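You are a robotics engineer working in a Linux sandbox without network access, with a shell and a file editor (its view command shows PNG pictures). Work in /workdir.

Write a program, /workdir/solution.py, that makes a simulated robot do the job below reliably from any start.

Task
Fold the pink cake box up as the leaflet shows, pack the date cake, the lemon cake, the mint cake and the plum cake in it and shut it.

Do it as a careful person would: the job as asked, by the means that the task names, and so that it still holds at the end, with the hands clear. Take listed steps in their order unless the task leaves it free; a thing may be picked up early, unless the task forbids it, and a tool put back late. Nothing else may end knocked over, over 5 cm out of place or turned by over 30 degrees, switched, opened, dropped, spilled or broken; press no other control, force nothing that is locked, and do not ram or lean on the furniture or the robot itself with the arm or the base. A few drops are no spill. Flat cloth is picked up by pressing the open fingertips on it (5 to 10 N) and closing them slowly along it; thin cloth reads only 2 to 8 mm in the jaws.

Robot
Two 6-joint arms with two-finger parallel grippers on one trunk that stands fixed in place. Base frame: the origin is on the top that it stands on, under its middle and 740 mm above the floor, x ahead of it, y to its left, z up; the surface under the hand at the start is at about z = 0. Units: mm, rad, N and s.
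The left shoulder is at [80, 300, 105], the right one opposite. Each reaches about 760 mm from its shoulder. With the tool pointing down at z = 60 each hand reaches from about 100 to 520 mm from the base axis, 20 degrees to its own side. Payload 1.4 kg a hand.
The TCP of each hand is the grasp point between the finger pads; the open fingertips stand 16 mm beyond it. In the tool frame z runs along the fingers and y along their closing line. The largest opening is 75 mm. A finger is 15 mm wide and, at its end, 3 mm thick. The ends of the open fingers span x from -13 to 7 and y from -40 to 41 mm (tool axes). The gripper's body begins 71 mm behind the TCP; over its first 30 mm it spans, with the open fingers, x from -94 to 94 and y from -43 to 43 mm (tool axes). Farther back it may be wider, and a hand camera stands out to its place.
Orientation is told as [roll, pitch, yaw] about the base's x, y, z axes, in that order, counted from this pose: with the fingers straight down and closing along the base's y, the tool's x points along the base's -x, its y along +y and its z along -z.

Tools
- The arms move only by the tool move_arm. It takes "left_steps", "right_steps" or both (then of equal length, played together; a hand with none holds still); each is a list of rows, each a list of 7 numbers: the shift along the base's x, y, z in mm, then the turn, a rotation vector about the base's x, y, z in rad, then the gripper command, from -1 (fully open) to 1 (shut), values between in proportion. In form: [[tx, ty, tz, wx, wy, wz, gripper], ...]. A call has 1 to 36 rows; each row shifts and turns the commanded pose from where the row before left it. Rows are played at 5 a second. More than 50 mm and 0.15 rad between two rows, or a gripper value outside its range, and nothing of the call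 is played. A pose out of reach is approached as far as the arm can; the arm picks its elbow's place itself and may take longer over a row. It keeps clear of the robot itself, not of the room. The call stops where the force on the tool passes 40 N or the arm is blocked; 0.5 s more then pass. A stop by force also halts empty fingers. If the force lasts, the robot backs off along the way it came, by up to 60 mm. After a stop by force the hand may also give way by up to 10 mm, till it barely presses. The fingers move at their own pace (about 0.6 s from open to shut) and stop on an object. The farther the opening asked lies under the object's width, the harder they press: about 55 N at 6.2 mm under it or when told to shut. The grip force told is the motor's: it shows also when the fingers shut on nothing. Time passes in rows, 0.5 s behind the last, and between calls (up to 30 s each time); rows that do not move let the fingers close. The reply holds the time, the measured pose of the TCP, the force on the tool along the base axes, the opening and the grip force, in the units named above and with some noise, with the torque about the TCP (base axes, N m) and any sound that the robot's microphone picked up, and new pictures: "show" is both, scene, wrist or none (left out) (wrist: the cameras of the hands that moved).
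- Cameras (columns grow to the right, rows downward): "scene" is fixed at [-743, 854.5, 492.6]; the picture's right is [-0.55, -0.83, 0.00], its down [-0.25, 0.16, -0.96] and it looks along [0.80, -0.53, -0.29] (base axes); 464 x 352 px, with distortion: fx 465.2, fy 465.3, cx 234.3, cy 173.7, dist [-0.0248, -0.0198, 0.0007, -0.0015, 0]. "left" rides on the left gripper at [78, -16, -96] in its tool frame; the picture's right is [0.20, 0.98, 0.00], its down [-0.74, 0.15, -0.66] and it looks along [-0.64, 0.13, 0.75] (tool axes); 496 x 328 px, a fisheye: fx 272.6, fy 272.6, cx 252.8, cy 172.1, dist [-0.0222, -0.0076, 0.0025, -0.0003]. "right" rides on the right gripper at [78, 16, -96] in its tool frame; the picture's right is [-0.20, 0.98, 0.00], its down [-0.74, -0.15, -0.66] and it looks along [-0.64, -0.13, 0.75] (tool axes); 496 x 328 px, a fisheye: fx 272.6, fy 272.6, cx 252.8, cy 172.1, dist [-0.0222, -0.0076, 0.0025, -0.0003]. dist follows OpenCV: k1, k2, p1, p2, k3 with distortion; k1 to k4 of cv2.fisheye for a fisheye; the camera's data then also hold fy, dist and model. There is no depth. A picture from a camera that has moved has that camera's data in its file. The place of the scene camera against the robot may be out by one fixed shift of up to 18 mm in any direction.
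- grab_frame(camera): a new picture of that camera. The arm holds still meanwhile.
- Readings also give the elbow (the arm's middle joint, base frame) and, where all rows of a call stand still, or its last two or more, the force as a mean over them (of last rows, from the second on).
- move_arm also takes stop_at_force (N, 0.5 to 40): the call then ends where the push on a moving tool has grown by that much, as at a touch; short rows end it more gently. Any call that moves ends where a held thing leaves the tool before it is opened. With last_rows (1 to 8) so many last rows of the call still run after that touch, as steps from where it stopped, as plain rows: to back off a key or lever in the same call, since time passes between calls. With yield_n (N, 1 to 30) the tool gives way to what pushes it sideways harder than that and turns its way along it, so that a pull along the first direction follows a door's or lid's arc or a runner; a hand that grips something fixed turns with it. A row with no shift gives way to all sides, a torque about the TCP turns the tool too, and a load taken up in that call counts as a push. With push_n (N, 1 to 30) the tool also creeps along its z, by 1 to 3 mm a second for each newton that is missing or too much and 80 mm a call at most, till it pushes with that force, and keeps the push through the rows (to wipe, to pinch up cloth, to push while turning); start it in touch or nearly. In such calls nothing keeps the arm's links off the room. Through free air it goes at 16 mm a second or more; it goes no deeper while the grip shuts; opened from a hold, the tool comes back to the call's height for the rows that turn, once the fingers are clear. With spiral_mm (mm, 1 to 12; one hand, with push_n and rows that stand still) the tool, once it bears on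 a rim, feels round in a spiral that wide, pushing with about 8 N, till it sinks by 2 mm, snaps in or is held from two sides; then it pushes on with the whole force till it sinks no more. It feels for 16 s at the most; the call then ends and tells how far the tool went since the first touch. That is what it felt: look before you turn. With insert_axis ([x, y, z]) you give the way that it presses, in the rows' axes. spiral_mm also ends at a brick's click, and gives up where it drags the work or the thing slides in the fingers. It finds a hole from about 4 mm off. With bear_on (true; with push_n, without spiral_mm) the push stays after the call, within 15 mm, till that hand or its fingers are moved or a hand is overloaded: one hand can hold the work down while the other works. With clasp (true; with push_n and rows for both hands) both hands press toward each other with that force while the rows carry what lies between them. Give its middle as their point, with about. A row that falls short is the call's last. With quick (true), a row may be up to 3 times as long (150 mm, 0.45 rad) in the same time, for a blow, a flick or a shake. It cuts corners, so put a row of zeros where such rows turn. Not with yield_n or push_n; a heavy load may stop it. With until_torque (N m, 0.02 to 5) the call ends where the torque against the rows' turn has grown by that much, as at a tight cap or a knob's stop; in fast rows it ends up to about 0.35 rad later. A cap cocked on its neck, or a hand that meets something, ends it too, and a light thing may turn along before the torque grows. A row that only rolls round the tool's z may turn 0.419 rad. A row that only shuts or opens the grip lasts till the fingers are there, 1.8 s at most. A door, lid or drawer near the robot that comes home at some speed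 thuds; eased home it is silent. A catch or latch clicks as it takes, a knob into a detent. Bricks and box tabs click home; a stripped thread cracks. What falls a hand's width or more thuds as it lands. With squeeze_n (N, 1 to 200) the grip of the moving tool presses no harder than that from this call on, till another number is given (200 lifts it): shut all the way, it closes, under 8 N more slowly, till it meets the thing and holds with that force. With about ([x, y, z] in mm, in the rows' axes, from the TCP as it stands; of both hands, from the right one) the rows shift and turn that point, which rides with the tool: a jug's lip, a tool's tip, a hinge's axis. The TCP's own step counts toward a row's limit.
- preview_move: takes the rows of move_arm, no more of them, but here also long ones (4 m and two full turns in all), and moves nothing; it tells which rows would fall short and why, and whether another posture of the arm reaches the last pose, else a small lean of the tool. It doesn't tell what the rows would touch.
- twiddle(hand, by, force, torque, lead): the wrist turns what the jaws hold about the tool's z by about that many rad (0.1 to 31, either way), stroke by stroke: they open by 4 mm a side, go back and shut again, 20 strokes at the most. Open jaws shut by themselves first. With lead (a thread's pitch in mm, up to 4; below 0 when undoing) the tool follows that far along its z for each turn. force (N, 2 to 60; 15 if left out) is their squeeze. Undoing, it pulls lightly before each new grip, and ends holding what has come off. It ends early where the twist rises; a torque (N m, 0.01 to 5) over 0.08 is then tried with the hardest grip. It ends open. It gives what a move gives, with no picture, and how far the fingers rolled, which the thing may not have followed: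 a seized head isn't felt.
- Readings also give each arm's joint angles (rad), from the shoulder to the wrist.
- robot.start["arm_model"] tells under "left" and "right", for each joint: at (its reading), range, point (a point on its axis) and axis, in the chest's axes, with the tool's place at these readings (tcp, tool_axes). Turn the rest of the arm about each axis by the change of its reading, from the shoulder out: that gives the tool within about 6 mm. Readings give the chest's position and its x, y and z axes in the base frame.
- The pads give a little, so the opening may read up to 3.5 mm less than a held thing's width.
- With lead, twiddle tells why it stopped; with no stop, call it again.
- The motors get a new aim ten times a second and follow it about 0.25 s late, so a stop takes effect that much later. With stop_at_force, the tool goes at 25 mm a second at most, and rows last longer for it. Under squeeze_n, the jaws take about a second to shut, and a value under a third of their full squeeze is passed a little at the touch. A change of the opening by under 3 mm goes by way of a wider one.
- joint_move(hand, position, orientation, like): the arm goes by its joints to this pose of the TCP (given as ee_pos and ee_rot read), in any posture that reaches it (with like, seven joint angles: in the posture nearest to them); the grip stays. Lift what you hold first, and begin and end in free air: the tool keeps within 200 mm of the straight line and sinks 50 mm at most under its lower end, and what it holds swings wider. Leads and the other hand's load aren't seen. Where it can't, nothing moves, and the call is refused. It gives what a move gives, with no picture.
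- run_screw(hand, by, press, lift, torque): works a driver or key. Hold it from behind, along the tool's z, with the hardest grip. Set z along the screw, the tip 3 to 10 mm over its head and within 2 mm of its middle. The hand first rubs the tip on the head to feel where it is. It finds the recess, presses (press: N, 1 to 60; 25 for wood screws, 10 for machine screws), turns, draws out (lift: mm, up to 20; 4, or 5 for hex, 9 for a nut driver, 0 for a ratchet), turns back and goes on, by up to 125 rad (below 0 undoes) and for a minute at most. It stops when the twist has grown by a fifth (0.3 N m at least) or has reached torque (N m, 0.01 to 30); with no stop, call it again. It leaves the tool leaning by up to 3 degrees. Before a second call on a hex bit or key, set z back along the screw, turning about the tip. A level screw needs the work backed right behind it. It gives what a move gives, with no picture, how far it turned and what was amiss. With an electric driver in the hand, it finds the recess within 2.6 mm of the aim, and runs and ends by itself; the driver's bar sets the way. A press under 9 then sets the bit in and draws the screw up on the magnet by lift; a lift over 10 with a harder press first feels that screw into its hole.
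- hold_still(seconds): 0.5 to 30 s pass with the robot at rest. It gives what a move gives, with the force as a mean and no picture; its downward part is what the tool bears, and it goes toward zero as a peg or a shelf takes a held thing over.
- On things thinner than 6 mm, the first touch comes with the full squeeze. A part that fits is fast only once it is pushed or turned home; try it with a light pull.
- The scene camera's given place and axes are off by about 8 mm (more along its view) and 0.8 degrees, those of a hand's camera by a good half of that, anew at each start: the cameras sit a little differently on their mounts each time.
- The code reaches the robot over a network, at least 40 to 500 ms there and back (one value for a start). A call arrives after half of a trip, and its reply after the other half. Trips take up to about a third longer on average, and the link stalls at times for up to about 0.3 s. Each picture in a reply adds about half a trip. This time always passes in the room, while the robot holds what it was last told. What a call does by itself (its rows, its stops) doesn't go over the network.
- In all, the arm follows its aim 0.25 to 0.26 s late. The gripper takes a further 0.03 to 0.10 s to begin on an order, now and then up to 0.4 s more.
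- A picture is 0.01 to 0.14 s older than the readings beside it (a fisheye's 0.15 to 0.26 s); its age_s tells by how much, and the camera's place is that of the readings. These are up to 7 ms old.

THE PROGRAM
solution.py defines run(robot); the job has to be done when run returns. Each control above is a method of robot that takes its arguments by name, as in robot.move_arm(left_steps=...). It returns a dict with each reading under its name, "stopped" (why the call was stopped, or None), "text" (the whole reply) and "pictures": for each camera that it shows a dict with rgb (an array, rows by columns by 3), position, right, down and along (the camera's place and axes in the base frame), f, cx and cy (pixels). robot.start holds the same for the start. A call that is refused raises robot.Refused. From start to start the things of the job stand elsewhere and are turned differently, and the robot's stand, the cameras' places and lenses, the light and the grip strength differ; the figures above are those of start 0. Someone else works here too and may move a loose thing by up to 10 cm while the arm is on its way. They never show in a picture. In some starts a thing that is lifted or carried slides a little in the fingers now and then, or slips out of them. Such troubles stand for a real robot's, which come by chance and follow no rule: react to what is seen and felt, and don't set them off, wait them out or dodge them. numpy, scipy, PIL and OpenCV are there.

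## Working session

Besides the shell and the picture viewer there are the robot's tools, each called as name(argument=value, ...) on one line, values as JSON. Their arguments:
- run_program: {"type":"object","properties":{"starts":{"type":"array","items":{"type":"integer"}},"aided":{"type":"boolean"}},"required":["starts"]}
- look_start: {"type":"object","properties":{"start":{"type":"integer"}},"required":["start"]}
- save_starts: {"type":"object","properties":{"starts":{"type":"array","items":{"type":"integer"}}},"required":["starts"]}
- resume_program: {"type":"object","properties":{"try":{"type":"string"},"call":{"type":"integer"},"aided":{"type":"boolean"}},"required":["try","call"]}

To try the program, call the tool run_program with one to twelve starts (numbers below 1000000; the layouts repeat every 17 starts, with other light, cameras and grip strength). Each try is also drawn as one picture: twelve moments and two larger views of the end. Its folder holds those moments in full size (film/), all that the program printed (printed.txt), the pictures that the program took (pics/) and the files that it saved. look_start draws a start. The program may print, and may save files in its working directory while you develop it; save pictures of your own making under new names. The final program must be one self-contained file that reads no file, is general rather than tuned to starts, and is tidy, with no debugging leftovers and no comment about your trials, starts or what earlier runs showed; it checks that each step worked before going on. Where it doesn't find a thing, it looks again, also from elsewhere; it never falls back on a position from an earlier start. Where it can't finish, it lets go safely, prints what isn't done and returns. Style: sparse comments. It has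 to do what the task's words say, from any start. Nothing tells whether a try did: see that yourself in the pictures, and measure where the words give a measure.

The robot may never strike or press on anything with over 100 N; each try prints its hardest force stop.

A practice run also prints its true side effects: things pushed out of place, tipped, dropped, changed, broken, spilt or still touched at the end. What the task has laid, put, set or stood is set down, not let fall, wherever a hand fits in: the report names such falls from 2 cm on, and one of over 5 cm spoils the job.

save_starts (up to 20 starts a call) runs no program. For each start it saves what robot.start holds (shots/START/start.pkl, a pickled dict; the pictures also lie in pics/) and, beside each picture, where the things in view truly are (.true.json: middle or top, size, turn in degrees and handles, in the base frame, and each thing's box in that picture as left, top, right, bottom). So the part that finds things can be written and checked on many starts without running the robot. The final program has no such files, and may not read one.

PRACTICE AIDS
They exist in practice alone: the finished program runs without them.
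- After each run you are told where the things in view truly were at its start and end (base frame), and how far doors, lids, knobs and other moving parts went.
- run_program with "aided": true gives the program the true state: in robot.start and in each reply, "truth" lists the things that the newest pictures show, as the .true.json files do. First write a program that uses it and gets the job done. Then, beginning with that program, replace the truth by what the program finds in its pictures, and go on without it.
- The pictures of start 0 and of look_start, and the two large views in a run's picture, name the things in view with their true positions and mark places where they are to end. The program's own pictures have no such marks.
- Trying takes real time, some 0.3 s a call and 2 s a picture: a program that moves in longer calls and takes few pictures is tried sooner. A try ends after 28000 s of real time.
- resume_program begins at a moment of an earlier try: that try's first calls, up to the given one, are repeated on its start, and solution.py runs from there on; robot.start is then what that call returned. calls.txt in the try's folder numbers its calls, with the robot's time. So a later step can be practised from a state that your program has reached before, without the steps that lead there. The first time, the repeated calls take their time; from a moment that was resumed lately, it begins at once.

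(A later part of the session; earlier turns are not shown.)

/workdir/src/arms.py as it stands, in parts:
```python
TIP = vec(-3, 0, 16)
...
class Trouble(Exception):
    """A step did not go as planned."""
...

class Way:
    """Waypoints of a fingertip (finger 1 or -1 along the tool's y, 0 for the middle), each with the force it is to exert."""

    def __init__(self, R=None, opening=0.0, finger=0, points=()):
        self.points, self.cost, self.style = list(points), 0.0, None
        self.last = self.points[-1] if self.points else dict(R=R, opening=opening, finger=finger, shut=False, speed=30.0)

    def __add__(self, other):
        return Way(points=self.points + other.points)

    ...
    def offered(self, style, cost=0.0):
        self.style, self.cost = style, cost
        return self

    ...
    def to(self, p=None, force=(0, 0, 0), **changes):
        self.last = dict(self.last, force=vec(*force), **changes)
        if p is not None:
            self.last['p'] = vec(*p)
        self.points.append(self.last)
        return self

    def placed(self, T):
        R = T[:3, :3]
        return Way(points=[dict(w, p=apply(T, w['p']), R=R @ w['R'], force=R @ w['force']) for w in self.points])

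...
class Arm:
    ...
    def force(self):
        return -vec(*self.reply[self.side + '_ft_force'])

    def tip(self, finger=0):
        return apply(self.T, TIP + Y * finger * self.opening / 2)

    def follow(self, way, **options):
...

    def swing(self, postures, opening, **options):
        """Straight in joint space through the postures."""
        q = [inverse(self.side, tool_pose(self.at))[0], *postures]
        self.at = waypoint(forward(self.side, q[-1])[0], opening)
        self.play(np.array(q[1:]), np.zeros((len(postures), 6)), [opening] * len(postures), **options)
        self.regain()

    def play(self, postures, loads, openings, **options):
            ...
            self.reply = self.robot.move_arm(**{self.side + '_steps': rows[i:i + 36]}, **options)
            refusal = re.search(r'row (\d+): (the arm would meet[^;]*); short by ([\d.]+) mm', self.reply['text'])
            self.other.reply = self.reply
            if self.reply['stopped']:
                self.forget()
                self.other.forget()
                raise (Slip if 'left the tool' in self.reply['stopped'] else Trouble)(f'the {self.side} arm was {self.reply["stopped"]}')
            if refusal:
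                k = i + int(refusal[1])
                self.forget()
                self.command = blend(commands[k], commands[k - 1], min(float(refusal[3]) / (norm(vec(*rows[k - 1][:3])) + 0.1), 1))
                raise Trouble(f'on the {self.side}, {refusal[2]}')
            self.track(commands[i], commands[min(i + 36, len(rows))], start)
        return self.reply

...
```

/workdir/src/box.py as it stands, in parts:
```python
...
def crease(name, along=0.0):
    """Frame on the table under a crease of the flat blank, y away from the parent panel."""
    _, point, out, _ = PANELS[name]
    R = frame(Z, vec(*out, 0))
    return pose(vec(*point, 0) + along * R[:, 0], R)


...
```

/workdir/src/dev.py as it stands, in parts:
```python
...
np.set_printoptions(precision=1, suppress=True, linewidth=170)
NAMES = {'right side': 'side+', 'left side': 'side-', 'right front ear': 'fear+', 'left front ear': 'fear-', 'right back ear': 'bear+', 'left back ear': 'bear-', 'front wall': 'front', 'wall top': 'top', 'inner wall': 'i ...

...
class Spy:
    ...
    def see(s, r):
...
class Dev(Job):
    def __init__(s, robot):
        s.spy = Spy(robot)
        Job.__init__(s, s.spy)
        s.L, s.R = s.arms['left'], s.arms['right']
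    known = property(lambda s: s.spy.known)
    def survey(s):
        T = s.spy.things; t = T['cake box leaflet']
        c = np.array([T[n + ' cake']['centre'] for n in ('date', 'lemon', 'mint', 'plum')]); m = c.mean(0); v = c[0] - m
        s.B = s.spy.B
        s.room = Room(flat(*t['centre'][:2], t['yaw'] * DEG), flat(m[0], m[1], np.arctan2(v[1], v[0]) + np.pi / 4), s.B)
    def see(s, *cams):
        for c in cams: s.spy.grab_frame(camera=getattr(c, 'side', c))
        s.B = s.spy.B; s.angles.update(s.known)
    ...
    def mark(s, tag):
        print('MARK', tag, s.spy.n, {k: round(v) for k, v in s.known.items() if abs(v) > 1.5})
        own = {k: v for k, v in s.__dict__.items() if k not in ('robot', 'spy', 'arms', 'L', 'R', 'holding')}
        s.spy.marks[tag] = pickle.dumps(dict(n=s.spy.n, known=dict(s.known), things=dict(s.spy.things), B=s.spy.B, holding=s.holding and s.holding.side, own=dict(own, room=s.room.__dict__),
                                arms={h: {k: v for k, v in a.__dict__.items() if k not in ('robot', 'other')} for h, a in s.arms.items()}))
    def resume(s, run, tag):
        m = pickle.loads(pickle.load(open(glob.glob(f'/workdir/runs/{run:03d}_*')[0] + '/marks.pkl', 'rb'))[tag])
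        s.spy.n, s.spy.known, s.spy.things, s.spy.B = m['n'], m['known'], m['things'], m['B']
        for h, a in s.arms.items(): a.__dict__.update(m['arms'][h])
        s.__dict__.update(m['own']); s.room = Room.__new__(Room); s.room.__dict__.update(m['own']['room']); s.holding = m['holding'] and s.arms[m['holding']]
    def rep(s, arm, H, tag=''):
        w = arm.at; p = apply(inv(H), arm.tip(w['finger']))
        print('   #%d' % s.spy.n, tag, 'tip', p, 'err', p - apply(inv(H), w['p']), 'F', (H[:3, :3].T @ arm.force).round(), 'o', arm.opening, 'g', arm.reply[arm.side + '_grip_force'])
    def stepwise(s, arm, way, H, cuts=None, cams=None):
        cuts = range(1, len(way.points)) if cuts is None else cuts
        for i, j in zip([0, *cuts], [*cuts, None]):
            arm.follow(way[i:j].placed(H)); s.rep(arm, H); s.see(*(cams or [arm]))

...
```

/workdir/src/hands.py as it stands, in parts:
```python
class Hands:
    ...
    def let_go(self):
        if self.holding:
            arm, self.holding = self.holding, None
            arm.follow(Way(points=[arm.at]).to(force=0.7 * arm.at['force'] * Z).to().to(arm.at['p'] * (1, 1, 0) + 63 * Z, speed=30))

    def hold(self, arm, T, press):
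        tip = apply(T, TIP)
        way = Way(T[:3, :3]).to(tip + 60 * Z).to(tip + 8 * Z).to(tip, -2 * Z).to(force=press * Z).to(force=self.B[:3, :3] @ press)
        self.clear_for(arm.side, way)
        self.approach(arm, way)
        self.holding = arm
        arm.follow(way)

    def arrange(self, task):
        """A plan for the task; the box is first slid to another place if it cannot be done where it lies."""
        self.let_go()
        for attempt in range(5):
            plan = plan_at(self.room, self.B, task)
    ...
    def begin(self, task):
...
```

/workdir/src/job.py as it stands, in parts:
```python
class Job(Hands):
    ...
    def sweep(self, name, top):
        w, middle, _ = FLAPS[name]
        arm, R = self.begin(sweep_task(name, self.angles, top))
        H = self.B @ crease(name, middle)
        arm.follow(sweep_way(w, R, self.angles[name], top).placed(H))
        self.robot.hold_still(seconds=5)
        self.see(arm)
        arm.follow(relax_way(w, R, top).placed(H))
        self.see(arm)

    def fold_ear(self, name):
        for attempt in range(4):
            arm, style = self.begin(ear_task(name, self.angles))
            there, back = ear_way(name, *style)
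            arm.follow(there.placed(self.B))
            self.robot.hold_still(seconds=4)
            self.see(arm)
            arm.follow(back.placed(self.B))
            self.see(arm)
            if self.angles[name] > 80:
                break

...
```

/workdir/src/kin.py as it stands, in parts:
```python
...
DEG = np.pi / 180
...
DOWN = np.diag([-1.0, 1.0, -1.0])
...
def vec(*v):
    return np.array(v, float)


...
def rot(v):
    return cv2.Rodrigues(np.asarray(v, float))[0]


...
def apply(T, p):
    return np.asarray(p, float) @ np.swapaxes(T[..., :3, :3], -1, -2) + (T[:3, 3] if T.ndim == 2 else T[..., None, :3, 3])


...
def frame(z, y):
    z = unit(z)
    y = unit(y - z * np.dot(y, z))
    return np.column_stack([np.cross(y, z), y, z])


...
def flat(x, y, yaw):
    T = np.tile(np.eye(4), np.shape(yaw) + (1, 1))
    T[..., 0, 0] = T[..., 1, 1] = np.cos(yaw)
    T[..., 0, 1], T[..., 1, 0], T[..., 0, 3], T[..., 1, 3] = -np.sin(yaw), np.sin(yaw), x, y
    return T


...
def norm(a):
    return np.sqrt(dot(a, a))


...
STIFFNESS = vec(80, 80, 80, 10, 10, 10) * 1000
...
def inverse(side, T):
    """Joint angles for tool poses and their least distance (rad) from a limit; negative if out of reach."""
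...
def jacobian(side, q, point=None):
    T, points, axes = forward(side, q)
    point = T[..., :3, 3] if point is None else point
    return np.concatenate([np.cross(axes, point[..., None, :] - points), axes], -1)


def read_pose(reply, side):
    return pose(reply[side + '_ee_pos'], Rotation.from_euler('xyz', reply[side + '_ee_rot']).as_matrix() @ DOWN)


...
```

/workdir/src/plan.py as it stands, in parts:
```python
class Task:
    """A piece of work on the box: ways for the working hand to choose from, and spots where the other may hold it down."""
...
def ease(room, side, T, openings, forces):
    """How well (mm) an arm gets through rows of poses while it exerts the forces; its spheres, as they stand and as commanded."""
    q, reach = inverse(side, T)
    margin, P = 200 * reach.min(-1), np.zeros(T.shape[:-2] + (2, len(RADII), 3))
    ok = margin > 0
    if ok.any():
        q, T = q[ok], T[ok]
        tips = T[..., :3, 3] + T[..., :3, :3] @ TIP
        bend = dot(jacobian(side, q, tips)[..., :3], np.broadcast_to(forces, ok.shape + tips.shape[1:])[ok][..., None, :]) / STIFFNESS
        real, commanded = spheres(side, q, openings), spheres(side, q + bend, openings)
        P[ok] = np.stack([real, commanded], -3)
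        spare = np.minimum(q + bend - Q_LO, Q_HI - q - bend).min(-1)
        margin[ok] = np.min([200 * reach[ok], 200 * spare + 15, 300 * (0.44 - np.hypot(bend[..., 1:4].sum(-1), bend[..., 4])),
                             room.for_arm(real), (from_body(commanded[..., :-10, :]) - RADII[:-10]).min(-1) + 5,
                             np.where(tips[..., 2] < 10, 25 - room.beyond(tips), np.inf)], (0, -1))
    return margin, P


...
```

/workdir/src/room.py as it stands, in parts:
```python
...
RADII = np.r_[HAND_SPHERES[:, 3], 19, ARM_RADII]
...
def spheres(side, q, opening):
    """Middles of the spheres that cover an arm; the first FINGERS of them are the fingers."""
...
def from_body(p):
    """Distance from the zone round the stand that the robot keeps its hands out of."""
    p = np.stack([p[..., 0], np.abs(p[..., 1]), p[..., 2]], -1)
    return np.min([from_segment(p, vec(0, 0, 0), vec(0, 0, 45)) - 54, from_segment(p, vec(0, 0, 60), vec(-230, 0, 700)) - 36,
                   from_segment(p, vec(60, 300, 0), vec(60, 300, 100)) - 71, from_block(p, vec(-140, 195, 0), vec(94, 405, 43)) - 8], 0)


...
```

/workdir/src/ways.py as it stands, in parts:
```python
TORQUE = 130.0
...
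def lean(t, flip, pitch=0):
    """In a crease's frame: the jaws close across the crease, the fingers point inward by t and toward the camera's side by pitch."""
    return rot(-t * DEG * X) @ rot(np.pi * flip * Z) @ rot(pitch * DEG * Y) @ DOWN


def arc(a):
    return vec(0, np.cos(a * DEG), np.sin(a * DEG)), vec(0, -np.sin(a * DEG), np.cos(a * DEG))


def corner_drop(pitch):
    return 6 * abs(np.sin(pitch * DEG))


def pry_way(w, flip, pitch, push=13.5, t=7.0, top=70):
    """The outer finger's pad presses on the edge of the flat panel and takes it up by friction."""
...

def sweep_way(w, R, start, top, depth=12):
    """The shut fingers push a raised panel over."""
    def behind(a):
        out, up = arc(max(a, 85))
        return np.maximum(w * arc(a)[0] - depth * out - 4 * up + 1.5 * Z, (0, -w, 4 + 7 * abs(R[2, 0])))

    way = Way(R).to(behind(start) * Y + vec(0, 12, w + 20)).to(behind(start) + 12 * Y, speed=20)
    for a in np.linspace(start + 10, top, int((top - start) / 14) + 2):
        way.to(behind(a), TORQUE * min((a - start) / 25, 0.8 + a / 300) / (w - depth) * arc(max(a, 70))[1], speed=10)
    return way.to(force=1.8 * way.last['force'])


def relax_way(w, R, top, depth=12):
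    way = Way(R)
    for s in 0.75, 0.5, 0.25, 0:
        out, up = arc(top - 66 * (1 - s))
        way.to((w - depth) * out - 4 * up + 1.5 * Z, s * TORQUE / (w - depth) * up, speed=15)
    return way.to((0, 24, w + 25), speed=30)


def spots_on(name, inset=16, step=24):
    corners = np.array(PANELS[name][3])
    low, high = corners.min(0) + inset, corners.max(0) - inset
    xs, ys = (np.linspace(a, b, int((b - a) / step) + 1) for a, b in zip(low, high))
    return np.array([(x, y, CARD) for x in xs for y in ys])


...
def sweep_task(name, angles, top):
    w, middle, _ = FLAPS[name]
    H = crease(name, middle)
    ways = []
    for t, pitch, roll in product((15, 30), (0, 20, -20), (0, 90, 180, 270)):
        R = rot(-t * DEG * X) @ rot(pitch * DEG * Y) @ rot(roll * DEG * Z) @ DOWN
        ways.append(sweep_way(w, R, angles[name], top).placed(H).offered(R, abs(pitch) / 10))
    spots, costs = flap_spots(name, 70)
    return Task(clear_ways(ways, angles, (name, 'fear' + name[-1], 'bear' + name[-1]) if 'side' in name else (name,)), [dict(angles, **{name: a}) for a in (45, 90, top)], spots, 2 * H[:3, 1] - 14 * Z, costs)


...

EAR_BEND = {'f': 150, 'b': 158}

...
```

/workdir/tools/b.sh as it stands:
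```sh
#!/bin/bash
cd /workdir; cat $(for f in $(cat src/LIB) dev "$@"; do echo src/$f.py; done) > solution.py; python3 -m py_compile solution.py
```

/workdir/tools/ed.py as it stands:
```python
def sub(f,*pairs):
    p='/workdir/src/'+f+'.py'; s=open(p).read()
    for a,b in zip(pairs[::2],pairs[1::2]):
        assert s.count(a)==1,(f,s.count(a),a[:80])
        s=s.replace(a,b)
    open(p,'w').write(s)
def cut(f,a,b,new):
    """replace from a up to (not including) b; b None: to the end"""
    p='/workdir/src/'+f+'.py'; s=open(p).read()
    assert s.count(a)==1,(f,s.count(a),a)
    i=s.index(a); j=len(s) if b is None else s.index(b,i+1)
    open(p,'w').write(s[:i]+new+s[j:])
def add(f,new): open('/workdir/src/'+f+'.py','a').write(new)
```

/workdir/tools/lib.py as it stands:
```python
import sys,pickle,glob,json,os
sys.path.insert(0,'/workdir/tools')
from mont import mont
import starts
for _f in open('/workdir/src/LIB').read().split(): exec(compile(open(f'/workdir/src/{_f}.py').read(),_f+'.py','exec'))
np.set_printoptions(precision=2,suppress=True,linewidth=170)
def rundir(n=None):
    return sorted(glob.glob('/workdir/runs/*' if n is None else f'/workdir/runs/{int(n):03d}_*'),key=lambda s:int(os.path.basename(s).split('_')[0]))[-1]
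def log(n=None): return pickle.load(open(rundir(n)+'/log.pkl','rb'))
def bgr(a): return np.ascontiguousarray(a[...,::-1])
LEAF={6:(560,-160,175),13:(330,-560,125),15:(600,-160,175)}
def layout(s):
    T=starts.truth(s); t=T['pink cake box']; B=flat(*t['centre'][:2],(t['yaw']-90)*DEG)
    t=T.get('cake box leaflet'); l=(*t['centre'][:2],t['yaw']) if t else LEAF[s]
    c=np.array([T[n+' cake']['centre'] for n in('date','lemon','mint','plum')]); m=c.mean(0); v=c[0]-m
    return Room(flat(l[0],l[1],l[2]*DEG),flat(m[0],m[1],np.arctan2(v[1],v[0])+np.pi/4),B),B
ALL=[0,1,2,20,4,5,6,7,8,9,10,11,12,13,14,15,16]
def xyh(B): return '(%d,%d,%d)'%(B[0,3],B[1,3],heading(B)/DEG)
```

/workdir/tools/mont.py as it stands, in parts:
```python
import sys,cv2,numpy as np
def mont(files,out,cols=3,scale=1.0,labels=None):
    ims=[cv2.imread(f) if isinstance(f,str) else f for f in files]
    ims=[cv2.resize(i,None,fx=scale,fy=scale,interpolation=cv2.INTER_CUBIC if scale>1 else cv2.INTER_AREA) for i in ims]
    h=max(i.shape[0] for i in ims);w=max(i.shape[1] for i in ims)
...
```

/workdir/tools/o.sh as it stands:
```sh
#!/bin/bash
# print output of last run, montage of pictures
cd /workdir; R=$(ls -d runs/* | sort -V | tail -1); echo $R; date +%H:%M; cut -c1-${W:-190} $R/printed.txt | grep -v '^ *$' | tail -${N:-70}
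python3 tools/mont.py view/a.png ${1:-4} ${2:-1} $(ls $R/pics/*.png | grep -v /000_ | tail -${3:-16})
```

```bash
cd /workdir && python3 - <<'E'
exec(open('/workdir/tools/lib.py').read())
L=log(59)
print(L[-1]['text'])
r=L[-1]
T=read_pose(r,'left'); q=inverse('left',T)[0]
B=flat(385,86,-9*DEG)
F=B[:3,:3]@vec(0,-6.5,-17)
bend=jacobian('left',q,apply(T,TIP))[:,:3]@F/STIFFNESS
print(q,bend)
P=spheres('left',q+bend,0)
print(np.c_[P,RADII, from_body(P)-RADII].round())
E
```

```text
time: 685.0
left_ee_pos: [135.1, 159.1, 17.6]
left_ee_rot: [0.159, -0.372, -2.588]
left_ft_force: [-1.3, 0.6, 22.2]
left_moment: [0.03, -0.04, 0.04]
left_opening: 0.0
left_grip_force: 42.6
left_joint angles: [0.953, -0.559, 0.0, 2.646, 0.908, 1.194, -1.578]
left_elbow: [-9.0, 398.0, 328.9]
left hand out of reach, approached as far as the arm can: row 12 (row 12: the arm would meet the robot's body; short by 6.0 mm and 0.017 rad)
right_ee_pos: [182.9, 1.0, 149.1]
right_ee_rot: [-0.161, -0.026, 2.595]
right_ft_force: [0.0, 1.6, 0.3]
right_moment: [0.04, 0.02, -0.05]
right_opening: 0.0
right_grip_force: 45.5
right_joint angles: [1.325, 0.094, 0.0, 1.639, 1.246, 1.593, -1.271]
right_elbow: [71.1, -257.0, 368.0]
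left joints allow a turn about the tool's z of: [0.0, -0.873]
chest position: [-0.1, 0.1, 104.8]
chest axes: [[1.0, 0.0, 0.0001], [0.0, 1.0, 0.0001], [-0.0001, -0.0001, 1.0]]
[ 0.95 -0.56  2.65  0.91  1.19 -1.58] [ 0.01  0.02  0.04 -0.05 -0.03 -0.01]
[[124. 150.  -3.   5.  41.]
 [124. 151.  10.  10.  35.]
 [134. 157.  26.  11.  36.]
 [115. 147.  38.  12.  32.]
 [142. 162.  49.  14.  36.]
 [103. 142.  71.  15.  37.]
 [122. 153.  -3.   5.  37.]
 [121. 156.   9.  10.  29.]
 [127. 166.  25.  11.  25.]
 [109. 155.  36.  12.  23.]
 [132. 177.  46.  14.  20.]
 [ 96. 154.  69.  15.  26.]
 [127. 196.  80.  26.  16.]
 [152. 160.  86.  26.  46.]
 [ 80. 167. 104.  26.  33.]
 [104. 131. 110.  26.  59.]
 [126. 177. 137.  38.  35.]
 [172. 202.  96.  12.  66.]
 [192. 213.  80.  14.  74.]
 [206. 238.  60.  19.  68.]
 [ 48. 317. 173.  34. -29.]
 [ 31. 341. 223.  34.  28.]
 [ 14. 365. 273.  34.  85.]
 [ -6. 394. 332.  46. 142.]
 [ 35. 335. 354.  42. 145.]
 [ 69. 288. 317.  32. 114.]
 [ 97. 247. 285.  32.  93.]
 [130. 199. 248.  42.  79.]
 [136. 191. 174.  40.  41.]
 [167. 146. 182.  38.  95.]]
```

```bash
cd /workdir && python3 - <<'E'
exec(open('tools/ed.py').read())
sub('arms','''class Way:''','''class Barred(Trouble):
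    """The robot has held an arm back from itself."""


class Way:''',"raise Trouble(f'on the {self.side}, {refusal[2]}')","""self.at = dict(self.at, force=force)
                raise Barred(f'on the {self.side}, {refusal[2]}')""","""                k = i + int(refusal[1])
""","""                k, force = i + int(refusal[1]), self.at['force']
""")
sub('hands',"""        self.holding = arm
        arm.follow(way)
""","""        self.holding = arm
        try:
            arm.follow(way)
        except Barred:
            if arm.force[2] > 0.8 * press[2]:
                raise
""")
sub('plan',"RADII[:-10]).min(-1) + 5,","RADII[:-10]).min(-1) - 3,")
E
tools/b.sh t1
```

```text
(no output)
```

resume_program(try="058_start1", call=250, aided=true)

```text
start 1: the program ran to its end; ended at 842 s after 49 calls; force stops 0; side effects: cake box lid is still touched; picture: runs/060_start1/film.png
truly, at the start (base frame, mm): pink cake box middle [316.0, 192.0, 2.0], turned 103.0 degrees; date cake middle [674.0, 112.0, 20.0], turned 104.0 degrees; pink cake box inside top [314.0, 192.0, 3.0], turned 103.0 degrees; lemon cake middle [659.0, 201.0, 20.0], turned 100.0 degrees; mint cake middle [570.0, 185.0, 20.0], turned 104.0 degrees; plum cake middle [585.0, 97.0, 20.0], turned 92.0 degrees; pink cake box right front ear middle [402.0, 320.0, 2.0], turned to -0.0 degrees (shut 90.0, open 0.0); pink cake box front wall middle [424.0, 217.0, 2.0], turned to -0.0 degrees (shut 90.0, open 0.0); pink cake box wall top middle [451.0, 223.0, 2.0], turned to -0.0 degrees (shut 90.0, open 0.0); pink cake box inner wall middle [477.0, 230.0, 2.0], turned to 0.0 degrees (shut 90.0, open 0.0); pink cake box right side middle [292.0, 295.0, 2.0], turned to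 0.0 degrees (shut 90.0, open 0.0); pink cake box left front ear middle [449.0, 115.0, 2.0], turned to -0.0 degrees (shut 90.0, open 0.0); pink cake box right back ear middle [185.0, 270.0, 2.0], turned to 0.0 degrees (shut 90.0, open 0.0); pink cake box left side middle [340.0, 89.0, 2.0], turned to 0.0 degrees (shut 90.0, open 0.0); cake box leaflet middle [601.0, -169.0, 133.0], turned 166.0 degrees; pink cake box back wall middle [208.0, 167.0, 2.0], turned to -0.0 degrees (shut 90.0, open 0.0)
truly, at the end (base frame, mm): pink cake box middle [356.0, 190.0, 2.0], turned 141.0 degrees; date cake middle [675.0, 112.0, 20.0], turned 104.0 degrees; pink cake box inside top [355.0, 188.0, 3.0], turned 141.0 degrees; lemon cake middle [659.0, 201.0, 20.0], turned 100.0 degrees; mint cake middle [571.0, 185.0, 20.0], turned 104.0 degrees; plum cake middle [586.0, 97.0, 20.0], turned 92.0 degrees; pink cake box lid middle [219.0, 22.0, 1.0], turned to 0.0 degrees (shut 90.0, open 0.0); pink cake box lid flap middle [171.0, -38.0, 21.0], turned to 101.8 degrees (shut 90.0, open 0.0); pink cake box right lid wing middle [159.0, 67.0, 20.0], turned to 96.5 degrees (shut 90.0, open 0.0); pink cake box left lid wing middle [290.0, -40.0, 8.0], turned to 22.2 degrees (shut 90.0, open 0.0); pink cake box back wall middle [286.0, 104.0, 2.0], turned to -0.0 degrees (shut 90.0, open 0.0); pink cake box right back ear middle [261.0, 160.0, 26.0], turned to 90.0 degrees (shut 90.0, open 0.0); pink cake box left back ear middle [344.0, 88.0, 25.0], turned to 83.0 degrees (shut 90.0, open 0.0); pink cake box right side middle [293.0, 241.0, 26.0], turned to 89.4 degrees (shut 90.0, open 0.0); pink cake box left side middle [419.0, 139.0, 26.0], turned to 90.9 degrees (shut 90.0,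 open 0.0); pink cake box inner wall middle [407.0, 252.0, 26.0], turned to 89.8 degrees (shut 90.0, open 0.0)
truly, parts that move: pink cake box right front ear turns from 90 (shut) to 0 (open) degrees: -0 at the start, -0 to 89.6 on the way, 89.6 at the end; pink cake box front wall turns from 90 (shut) to 0 (open) degrees: -0 at the start, -0 to 89.4 on the way, 89.4 at the end; pink cake box wall top turns from 90 (shut) to 0 (open) degrees: -0 at the start, -0 to 89.4 on the way, 89.4 at the end; pink cake box inner wall turns from 90 (shut) to 0 (open) degrees: 0 at the start, 0 to 89.8 on the way, 89.8 at the end; pink cake box right side turns from 90 (shut) to 0 (open) degrees: 0 at the start, 0 to 89.5 on the way, 89.4 at the end; pink cake box left front ear turns from 90 (shut) to 0 (open) degrees: -0 at the start, -0 to -0 on the way, -0 at the end; pink cake box right back ear turns from 90 (shut) to 0 (open) degrees: 0 at the start, 0 to 90.1 on the way, 90 at the end; pink cake box left side turns from 90 (shut) to 0 (open) degrees: 0 at the start, 0 to 91.1 on the way, 90.9 at the end
```

```bash
cd /workdir && N=100 W=170 tools/o.sh 4 0.7 16
```

```text
runs/060_start1
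01:13
   #0 truth box (385,86,-9), wing-:1, wing+:97, bear-:83, bear+:90, side-:91, side+:90, inner:90
plan (385,86,-9) right (1, 30) 12 hold [-237.7   20.5    3. ] [ 0.1 -0.2 -1. ]
   #256 truth box (386,86,-9)
   #258 truth wing-:11
   #260 truth wing-:22
plan (386,86,-9) right (array([ 0. , -0.5, -0.9]), array([ 0. ,  0.9, -0.5])) 25 hold [-194.3   20.5    3. ] [-0.3 -0.2 -0.9]
   #269 truth box (386,87,-9), wing-:14
   #271 truth wing-:22
MARK wing- 271 {'fear+': 90, 'front': 89, 'top': 89, 'inner': 90, 'side+': 90, 'fear-': 90, 'bear+': 90, 'side-': 91, 'bear-': 83, 'wing+': 97, 'wing-': 22}
slide (359,193,50) left None 25 
   #275 truth box (357,192,50)
plan (357,192,50) right (1, 30) 21 hold [-216.    0.    3.] [ 0.2 -0.4 -0.9]
   #280 truth box (357,191,50)
   #282 truth pink cake box lid flap:17
   #284 truth pink cake box lid flap:50
   #288 truth box (356,191,51)
plan (356,191,51) right (array([ 0.3, -0.2, -0.9]), array([0.9, 0.1, 0.3])) 23 hold [-237.7   -0.     3. ] [ 0.2 -0.4 -0.9]
   #294 truth box (356,190,51)
   #297 truth pink cake box lid flap:172
   #299 truth pink cake box lid flap:102
MARK tuck 299 {'fear+': 90, 'front': 89, 'top': 89, 'inner': 90, 'side+': 89, 'fear-': 90, 'bear+': 90, 'side-': 91, 'bear-': 83, 'wing+': 96, 'wing-': 22, 'pink cake box
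```

```bash
cd /workdir && python3 - <<'E'
exec(open('tools/ed.py').read())
sub('dev',"'tuck flap': 'tuck'","'lid flap': 'tuck'")
cut('ways','def sweep_way(','def relax_way(','''def sweep_way(w, R, start, top, depth=12):
    """The shut fingers wedge under a raised panel and push it over."""
    def behind(a):
        out, up = arc(max(a, 85))
        return np.maximum(w * arc(a)[0] - (depth + max(70 - a, 0) / 5) * out - 4 * up + 1.5 * Z, (0, -w, 4 + 7 * abs(R[2, 0])))

    way = Way(R).to(behind(start) * Y + vec(0, 14, w + 20)).to(behind(start) + 14 * Y, speed=20)
    for a in np.linspace(start + 10, top, int((top - start) / 14) + 2):
        way.to(behind(a), TORQUE * min((a - start) / 15, 0.8 + a / 300) / (w - depth) * arc(max(a, 85))[1], speed=10)
    return way.to(force=1.8 * way.last['force'])


''')
sub('ways','''    for t, pitch, roll in product((15, 30), (0, 20, -20), (0, 90, 180, 270)):
        R = rot(-t * DEG * X) @ rot(pitch * DEG * Y) @ rot(roll * DEG * Z) @ DOWN
        ways.append(sweep_way(w, R, angles[name], top).placed(H).offered(R, abs(pitch) / 10))''','''    for t, pitch, roll in product((15, 30), (0, 20, -20), (0, 90, 180)):
        R = rot(-t * DEG * X) @ rot(pitch * DEG * Y) @ rot(roll * DEG * Z) @ DOWN
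        ways.append(sweep_way(w, R, angles[name], top).placed(H).offered(R, abs(pitch) / 10 + (roll != 90) * (45 - t) / 10))''')
add('ways','''

def lid_point(back, lid, along=162.0, off=0.0):
    """A point of the lid, or off its outer face, in the back crease's frame."""
    out, up = arc(back + lid)
    return 1.5 * Z + 48.5 * arc(back)[0] + along * out - off * up


def raise_way(flip, pitch, top=80):
    """The outer finger's pad takes the lid's far edge up and raises the back wall by it."""
    way, low = pry_way(211.5, flip, pitch, 5)[:6], corner_drop(pitch) * Z
    for a in 2, 4, 7, 10, 15, 20, 27, 35, 45, 55, 67, top:
        out, up = arc(a)
        way.to(211.5 * out - 2 * Y - min(a / 2, 22) * Z + low, min(a / 10, 1) * up - np.interp(a, [10, 35, 55], [5, 1.5, 0]) * out,
               R=lean(np.interp(a, [20, 80], [7, 25]), flip, pitch), speed=8 + a / 3)
    return way.to(211.5 * arc(50)[0] - 15 * Z + 5 * Y).to(211.5 * arc(50)[0] + vec(0, 25, 35))


def raise_task(angles):
    ways = [raise_way(flip, pitch).placed(crease('back')).offered((flip, pitch), abs(pitch - 10) / 10) for flip in (0, 1) for pitch in (0, 15, 30, -15, -30)]
    spots = spots_on('base', 30, 22)
    return Task(ways, [angles, dict(angles, back=45), dict(angles, back=85)], spots, -14 * Z, np.abs(spots[:, 1]) / 20)


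def shut_way(R, back, lid):
    """The shut fingers push the lid over by its far end."""
    def behind(back, lid):
        out, up = arc(max(back + lid, 85))
        return lid_point(back, lid) - 25 * out - 5 * up, 1.2 * up

    first = behind(back, lid)[0] + 30 * Y
    way = Way(R).to(first + 45 * Z).to(first, speed=20)
    for a in np.linspace(back + lid + 5, 145, 10):
        way.to(*behind(min(a, 90), max(a - 90, 0)), speed=15)
    return way


def shut_task(angles):
    ways = []
    for t, pitch, roll in product((10, 25, 40), (0, 25, -25), (0, 90, 180, 270)):
        R = rot(-t * DEG * X) @ rot(pitch * DEG * Y) @ rot(roll * DEG * Z) @ DOWN
        ways.append(shut_way(R, angles['back'], angles['lid']).to(lid_point(90, 90, 137, 2), -8 * Z).placed(crease('back')).offered(R, abs(t - 25) / 10 + abs(pitch) / 15))
    spots = np.array([(82.5, y, 50.5) for y in (0, 25, -25, 50, -50)])
    return Task(ways, [angles, dict(angles, back=90, lid=0), dict(angles, back=90, lid=45)], spots, -10 * Z, np.abs(spots[:, 1]) / 20)
''')
E
cat > src/t1.py <<'E'

def main(d):
    d.resume(60, 'tuck'); d.known['tuck'] = d.known.pop('pink cake box lid flap'); d.angles.pop('pink cake box lid flap'); d.see()
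    d.sweep('wing-', 150); d.mark('wings')
    arm, style = d.begin(raise_task(d.angles))
    H = d.B @ crease('back'); way = raise_way(*style)
    d.stepwise(arm, way, H, [6, 11, 15, 18]); d.mark('raised')
    arm, R = d.begin(shut_task(d.angles)); d.mark('shut')
    H = d.B @ crease('back'); way = shut_way(R, d.angles['back'], d.angles['lid'])
    d.stepwise(arm, way, H, [2, 6, 9]); d.let_go(); d.mark('half')
E
tools/b.sh t1
```

```text
(no output)
```

resume_program(try="060_start1", call=299, aided=true)

```text
start 1: the program ran to its end; ended at 972 s after 45 calls; force stops 0; side effects: none; picture: runs/061_start1/film.png
truly, at the start (base frame, mm): pink cake box middle [316.0, 192.0, 2.0], turned 103.0 degrees; date cake middle [674.0, 112.0, 20.0], turned 104.0 degrees; pink cake box inside top [314.0, 192.0, 3.0], turned 103.0 degrees; lemon cake middle [659.0, 201.0, 20.0], turned 100.0 degrees; mint cake middle [570.0, 185.0, 20.0], turned 104.0 degrees; plum cake middle [585.0, 97.0, 20.0], turned 92.0 degrees; pink cake box right front ear middle [402.0, 320.0, 2.0], turned to -0.0 degrees (shut 90.0, open 0.0); pink cake box front wall middle [424.0, 217.0, 2.0], turned to -0.0 degrees (shut 90.0, open 0.0); pink cake box wall top middle [451.0, 223.0, 2.0], turned to -0.0 degrees (shut 90.0, open 0.0); pink cake box inner wall middle [477.0, 230.0, 2.0], turned to 0.0 degrees (shut 90.0, open 0.0); pink cake box right side middle [292.0, 295.0, 2.0], turned to 0.0 degrees (shut 90.0, open 0.0); pink cake box left front ear middle [449.0, 115.0, 2.0], turned to -0.0 degrees (shut 90.0, open 0.0); pink cake box right back ear middle [185.0, 270.0, 2.0], turned to 0.0 degrees (shut 90.0, open 0.0); pink cake box left side middle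 [340.0, 89.0, 2.0], turned to 0.0 degrees (shut 90.0, open 0.0); cake box leaflet middle [601.0, -169.0, 133.0], turned 166.0 degrees; pink cake box back wall middle [208.0, 167.0, 2.0], turned to -0.0 degrees (shut 90.0, open 0.0)
truly, at the end (base frame, mm): pink cake box middle [346.0, 205.0, 2.0], turned 141.0 degrees; date cake middle [675.0, 112.0, 20.0], turned 104.0 degrees; pink cake box inside top [345.0, 203.0, 3.0], turned 141.0 degrees; lemon cake middle [659.0, 201.0, 20.0], turned 100.0 degrees; mint cake middle [571.0, 185.0, 20.0], turned 104.0 degrees; plum cake middle [586.0, 97.0, 20.0], turned 92.0 degrees; pink cake box wall top middle [399.0, 269.0, 50.0], turned to 89.4 degrees (shut 90.0, open 0.0); pink cake box front wall middle [401.0, 272.0, 26.0], turned to 89.4 degrees (shut 90.0, open 0.0); pink cake box inner wall middle [397.0, 266.0, 26.0], turned to 89.7 degrees (shut 90.0, open 0.0); pink cake box right front ear middle [358.0, 302.0, 26.0], turned to 89.6 degrees (shut 90.0, open 0.0); pink cake box left front ear middle [439.0, 236.0, 25.0], turned to 89.6 degrees (shut 90.0, open 0.0); pink cake box left side middle [409.0, 153.0, 26.0], turned to 90.8 degrees (shut 90.0, open 0.0); pink cake box right side middle [283.0, 256.0, 26.0], turned to 89.2 degrees (shut 90.0, open 0.0); pink cake box left back ear middle [334.0, 103.0, 25.0], turned to 82.9 degrees (shut 90.0, open 0.0); pink cake box right back ear middle [251.0, 175.0, 26.0], turned to 90.0 degrees (shut 90.0, open 0.0); pink cake box back wall middle [276.0, 119.0, 2.0], turned to -0.4 degrees (shut 90.0, open 0.0)
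truly, parts that move: pink cake box right front ear turns from 90 (shut) to 0 (open) degrees: -0 at the start, -0 to 90.7 on the way, 89.6 at the end; pink cake box front wall turns from 90 (shut) to 0 (open) degrees: -0 at the start, -0 to 90.5 on the way, 89.4 at the end; pink cake box wall top turns from 90 (shut) to 0 (open) degrees: -0 at the start, -0 to 89.4 on the way, 89.4 at the end; pink cake box inner wall turns from 90 (shut) to 0 (open) degrees: 0 at the start, 0 to 89.9 on the way, 89.7 at the end; pink cake box right side turns from 90 (shut) to 0 (open) degrees: 0 at the start, 0 to 89.5 on the way, 89.2 at the end; pink cake box left front ear turns from 90 (shut) to 0 (open) degrees: -0 at the start, -0 to 90 on the way, 89.6 at the end; pink cake box right back ear turns from 90 (shut) to 0 (open) degrees: 0 at the start, 0 to 90.1 on the way, 90 at the end; pink cake box left side turns from 90 (shut) to 0 (open) degrees: 0 at the start, 0 to 91.1 on the way, 90.8 at the end
```

```bash
cd /workdir && N=100 W=170 tools/o.sh 4 0.7 16
```

```text
runs/061_start1
01:20
   #0 truth box (356,190,51), tuck:102, wing+:96, wing-:22, bear+:90, bear-:83, side+:89, side-:91, inner:90
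slide (348,204,51) left None 25 
   #304 truth box (346,204,51)
plan (346,204,51) right (array([ 0. , -0.3, -1. ]), array([ 1., -0.,  0.])) 22 hold [-216.    20.5    3. ] [ 0.1 -0.2 -1. ]
   #312 truth wing-:94
   #314 truth wing-:54
MARK wings 314 {'fear+': 90, 'front': 89, 'top': 89, 'inner': 90, 'side+': 89, 'fear-': 90, 'bear+': 90, 'side-': 91, 'bear-': 83, 'wing+': 96, 'wing-': 54, 'tuck': 102}
plan (346,204,51) right (1, 15) 24 hold [11.3 25.7  3. ] [ 0.2 -0.1 -1. ]
   #321  tip [ -4.1 206.5   6.7] err [-4.1 -2.   5.2] F [ 1. -7. -3.] o 60.0 g 2.3
   #322 truth box (347,205,51)
   #323  tip [ -3.2 201.5  49.5] err [-3.2 -0.8  0.7] F [ 1. -5.  1.] o 60.0 g 2.1
   #324 truth lid:7
   #325  tip [ -2.6 158.4 130.9] err [-2.6 10.8  1.8] F [ 0. -5. -0.] o 59.8 g 1.3
   #326 truth lid:36
   #327  tip [ -3.   27.3 190.8] err [-3.  -7.4  3. ] F [-0. -4.  2.] o 59.5 g 0.1
   #329  tip [ -0.2 157.9 197.6] err [-0.2 -3.   0.6] F [ 0. -0.  2.] o 59.5 g 0.1
MARK raised 330 {'fear+': 90, 'front': 89, 'top': 89, 'inner': 90, 'side+': 89, 'fear-': 90, 'bear+': 90, 'side-': 91, 'lid': 36, 'bear-': 83, 'wing+': 96, 'wing-': 54, '
plan (347,205,51) right (array([ 0. , -0.6, -0.8]), array([-1.,  0.,  0.])) 5 hold [82.5  0.  50.5] [-0.  -0.3 -0.9]
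   #335 truth fear+:91, lid:22
MARK shut 335 {'fear+': 91, 'front': 90, 'top': 89, 'inner': 90, 'side+': 89, 'fear-': 90, 'bear+': 90, 'side-': 91, 'lid': 22, 'bear-': 83, 'wing+': 96, 'wing-': 54, 'tu
   #336  tip [ -1.  233.   33.8] err [-1.   0.9 -1.7] F [ 0.  0. -2.] o 0.0 g 45.7
   #338  tip [ -1.2  85.6 167.3] err [-1.2 -2.8 -1.1] F [-0. -3.  1.] o 0.0 g 46.2
   #339 truth lid:65
   #340  tip [ -0.7 -37.9 184.6] err [-0.7 -6.1  1.3] F [ 1. -3.  1.] o 0.0 g 46.0
   #342  tip [  -1.6 -109.3  127.2] err [-1.6  0.1 -5.5] F [ 0. -5.  2.] o 0.0 g 45.8
MARK half 344 {'fear+': 90, 'front': 90, 'top': 89, 'inner': 90, 'side+': 89, 'fear-': 90, 'bear+': 90, 'side-': 91, 'lid': 65, 'bear-': 83, 'wing+': 96, 'wing-': 54, 'tu
```

View /workdir/view/a.png

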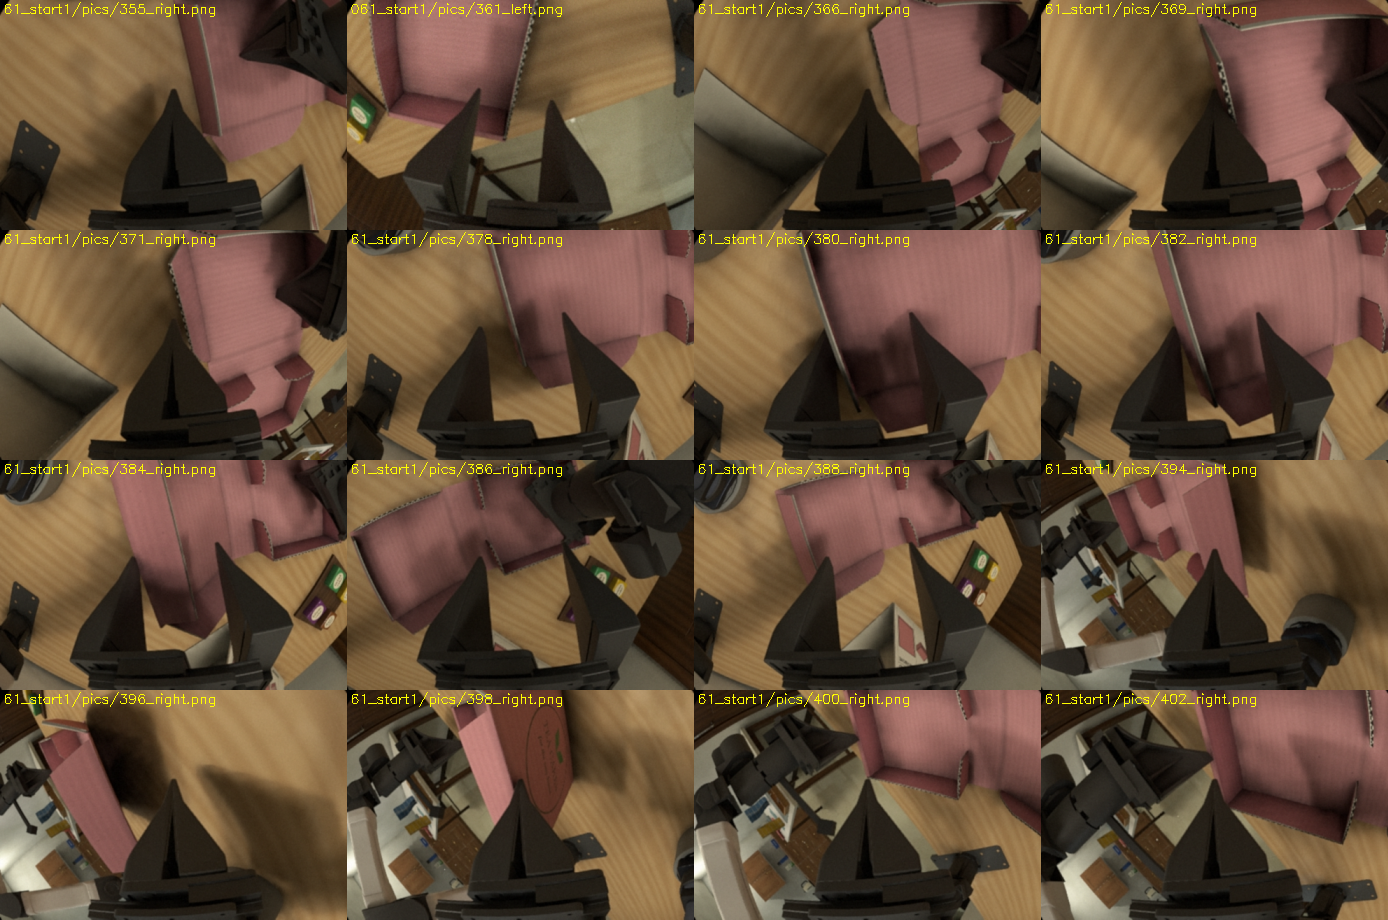

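View /workdir/runs/061_start1/film.png

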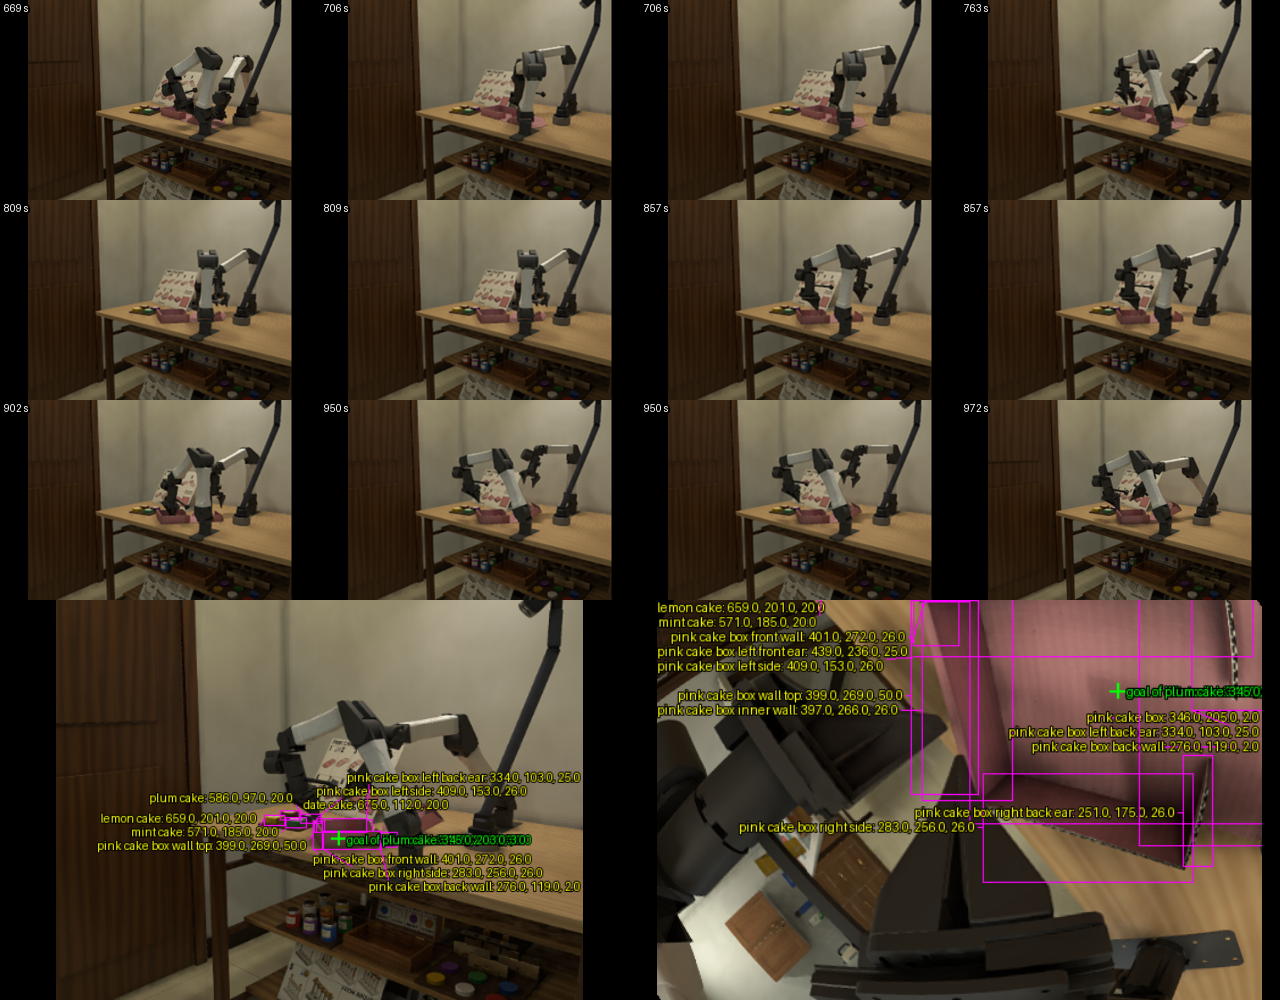

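```bash
cd /workdir && python3 - <<'E'
exec(open('tools/ed.py').read())
cut('ways','def sweep_way(','def relax_way(','''def sweep_way(w, R, start, top, depth=12):
    """The shut fingers wedge under a raised panel and push it past upright; then they press it down."""
    def behind(a):
        out, up = arc(max(a, 85))
        p = np.maximum(w * arc(a)[0] - (depth + max(70 - a, 0) / 5) * out - 4 * up + 1.5 * Z, (0, -w, 4 + 7 * abs(R[2, 0])))
        return p, TORQUE * min((a - start) / 15, 0.9 + a / 300) / (w - depth) * up

    first, bent = behind(start)[0] + 14 * Y, min(top, 122)
    way, down = Way(R).to(first * Y + (w + 20) * Z).to(first, speed=20), Way(R)
    for a in np.linspace(start + 10, bent, int((bent - start) / 14) + 2):
        way.to(*behind(a), speed=10)
    for a in np.linspace(bent, top, 3)[1:]:
        down.to(*behind(a), speed=10)
    return way, down.to(force=np.interp(top, [130, 150], [1, 1.8]) * down.last['force'])


''')
sub('ways',"ways.append(sweep_way(w, R, angles[name], top).placed(H)","ways.append(Way.__add__(*sweep_way(w, R, angles[name], top)).placed(H)")
sub('arms','''    def swing(self''','''    def settle(self):
        """Adds to the force until the fingertip stands where it should; returns what was added."""
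        before = self.at['force']
        for _ in range(3):
            miss = self.at['p'] - self.tip(self.at['finger'])
            if norm(miss) < 3.5:
                break
            J = jacobian(self.side, self.q, self.at['p'])[:, :3]
            more = np.linalg.solve(J.T @ (J / STIFFNESS[:, None]), miss)
            self.follow(Way(points=[dict(self.at, force=self.at['force'] + more * min(1, 4 / norm(more)))]))
        return self.at['force'] - before

    def swing(self''','''    def placed(self, T):
        R = T[:3, :3]
        return Way(points=[dict(w, p=apply(T, w['p']), R=R @ w['R'], force=R @ w['force']) for w in self.points])''','''    def placed(self, T, extra=0.0):
        R = T[:3, :3]
        return Way(points=[dict(w, p=apply(T, w['p']), R=R @ w['R'], force=R @ w['force'] + extra) for w in self.points])''')
sub('job',"""        arm.follow(sweep_way(w, R, self.angles[name], top).placed(H))
""","""        over, down = sweep_way(w, R, self.angles[name], top)
        arm.follow(over.placed(H))
        self.rep(arm, H)
        arm.follow(down.placed(H, arm.settle()))
        self.rep(arm, H)
""","if self.angles[name] > 80:","if self.angles[name] > (80 if name[0] == 'f' else 89):")
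sub('ways',"EAR_BEND = {'f': 150, 'b': 158}","EAR_BEND = {'f': 150, 'b': 160}")
sub('dev',"        for c in cams: s.spy.grab_frame(camera=getattr(c, 'side', c))","        for c in cams + s.also: s.spy.grab_frame(camera=getattr(c, 'side', c))","    known = property(","    also = ()\n    known = property(")
E
cat > src/t1.py <<'E'

def main(d):
    d.resume(61, 'wings')
    d.sweep('wing-', 125); d.fold_ear('bear-'); d.mark('wings')
    arm, style = d.begin(raise_task(d.angles)); d.also = ('left',)
    H = d.B @ crease('back'); way = raise_way(*style)
    d.stepwise(arm, way, H, [6, 11, 15, 18]); d.mark('raised')
E
tools/b.sh t1
```

```text
(no output)
```

resume_program(try="061_start1", call=314, aided=true)

```text
start 1: the program ran to its end; ended at 935 s after 19 calls; force stops 0; side effects: cake box lid is still touched; cake box left back ear is still touched; cake box left side is still touched; picture: runs/062_start1/film.png
truly, at the start (base frame, mm): pink cake box middle [316.0, 192.0, 2.0], turned 103.0 degrees; date cake middle [674.0, 112.0, 20.0], turned 104.0 degrees; pink cake box inside top [314.0, 192.0, 3.0], turned 103.0 degrees; lemon cake middle [659.0, 201.0, 20.0], turned 100.0 degrees; mint cake middle [570.0, 185.0, 20.0], turned 104.0 degrees; plum cake middle [585.0, 97.0, 20.0], turned 92.0 degrees; pink cake box right front ear middle [402.0, 320.0, 2.0], turned to -0.0 degrees (shut 90.0, open 0.0); pink cake box front wall middle [424.0, 217.0, 2.0], turned to -0.0 degrees (shut 90.0, open 0.0); pink cake box wall top middle [451.0, 223.0, 2.0], turned to -0.0 degrees (shut 90.0, open 0.0); pink cake box inner wall middle [477.0, 230.0, 2.0], turned to 0.0 degrees (shut 90.0, open 0.0); pink cake box right side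 middle [292.0, 295.0, 2.0], turned to 0.0 degrees (shut 90.0, open 0.0); pink cake box left front ear middle [449.0, 115.0, 2.0], turned to -0.0 degrees (shut 90.0, open 0.0); pink cake box right back ear middle [185.0, 270.0, 2.0], turned to 0.0 degrees (shut 90.0, open 0.0); pink cake box left side middle [340.0, 89.0, 2.0], turned to 0.0 degrees (shut 90.0, open 0.0); cake box leaflet middle [601.0, -169.0, 133.0], turned 166.0 degrees; pink cake box back wall middle [208.0, 167.0, 2.0], turned to -0.0 degrees (shut 90.0, open 0.0)
truly, at the end (base frame, mm): pink cake box middle [353.0, 201.0, 2.0], turned 139.0 degrees; date cake middle [675.0, 112.0, 20.0], turned 104.0 degrees; pink cake box inside top [352.0, 200.0, 3.0], turned 139.0 degrees; lemon cake middle [659.0, 201.0, 20.0], turned 100.0 degrees; mint cake middle [571.0, 185.0, 20.0], turned 104.0 degrees; plum cake middle [586.0, 97.0, 20.0], turned 92.0 degrees; pink cake box left back ear middle [359.0, 112.0, 26.0], turned to 135.5 degrees (shut 90.0, open 0.0); pink cake box lid middle [212.0, 37.0, 2.0], turned to 0.1 degrees (shut 90.0, open 0.0); pink cake box lid flap middle [162.0, -21.0, 21.0], turned to 101.7 degrees (shut 90.0, open 0.0); pink cake box left lid wing middle [276.0, -22.0, 17.0], turned to 58.7 degrees (shut 90.0, open 0.0); pink cake box left side middle [415.0, 148.0, 26.0], turned to 89.0 degrees (shut 90.0, open 0.0); pink cake box back wall middle [281.0, 117.0, 2.0], turned to -0.1 degrees (shut 90.0, open 0.0); pink cake box right lid wing middle [153.0, 84.0, 20.0], turned to 96.4 degrees (shut 90.0, open 0.0); pink cake box right back ear middle [258.0, 174.0, 26.0], turned to 90.0 degrees (shut 90.0, open 0.0); pink cake box inner wall middle [405.0, 261.0, 26.0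], turned to 89.9 degrees (shut 90.0, open 0.0); pink cake box right side middle [291.0, 255.0, 26.0], turned to 89.2 degrees (shut 90.0, open 0.0)
truly, parts that move: pink cake box right front ear turns from 90 (shut) to 0 (open) degrees: -0 at the start, -0 to 89.6 on the way, 89.6 at the end; pink cake box front wall turns from 90 (shut) to 0 (open) degrees: -0 at the start, -0 to 89.4 on the way, 89.4 at the end; pink cake box wall top turns from 90 (shut) to 0 (open) degrees: -0 at the start, -0 to 89.3 on the way, 89.3 at the end; pink cake box inner wall turns from 90 (shut) to 0 (open) degrees: 0 at the start, 0 to 89.9 on the way, 89.9 at the end; pink cake box right side turns from 90 (shut) to 0 (open) degrees: 0 at the start, 0 to 89.4 on the way, 89.2 at the end; pink cake box left front ear turns from 90 (shut) to 0 (open) degrees: -0 at the start, -0 to 89.6 on the way, 89.6 at the end; pink cake box right back ear turns from 90 (shut) to 0 (open) degrees: 0 at the start, 0 to 90 on the way, 90 at the end; pink cake box left side turns from 90 (shut) to 0 (open) degrees: 0 at the start, 0 to 90.9 on the way, 89 at the end
```

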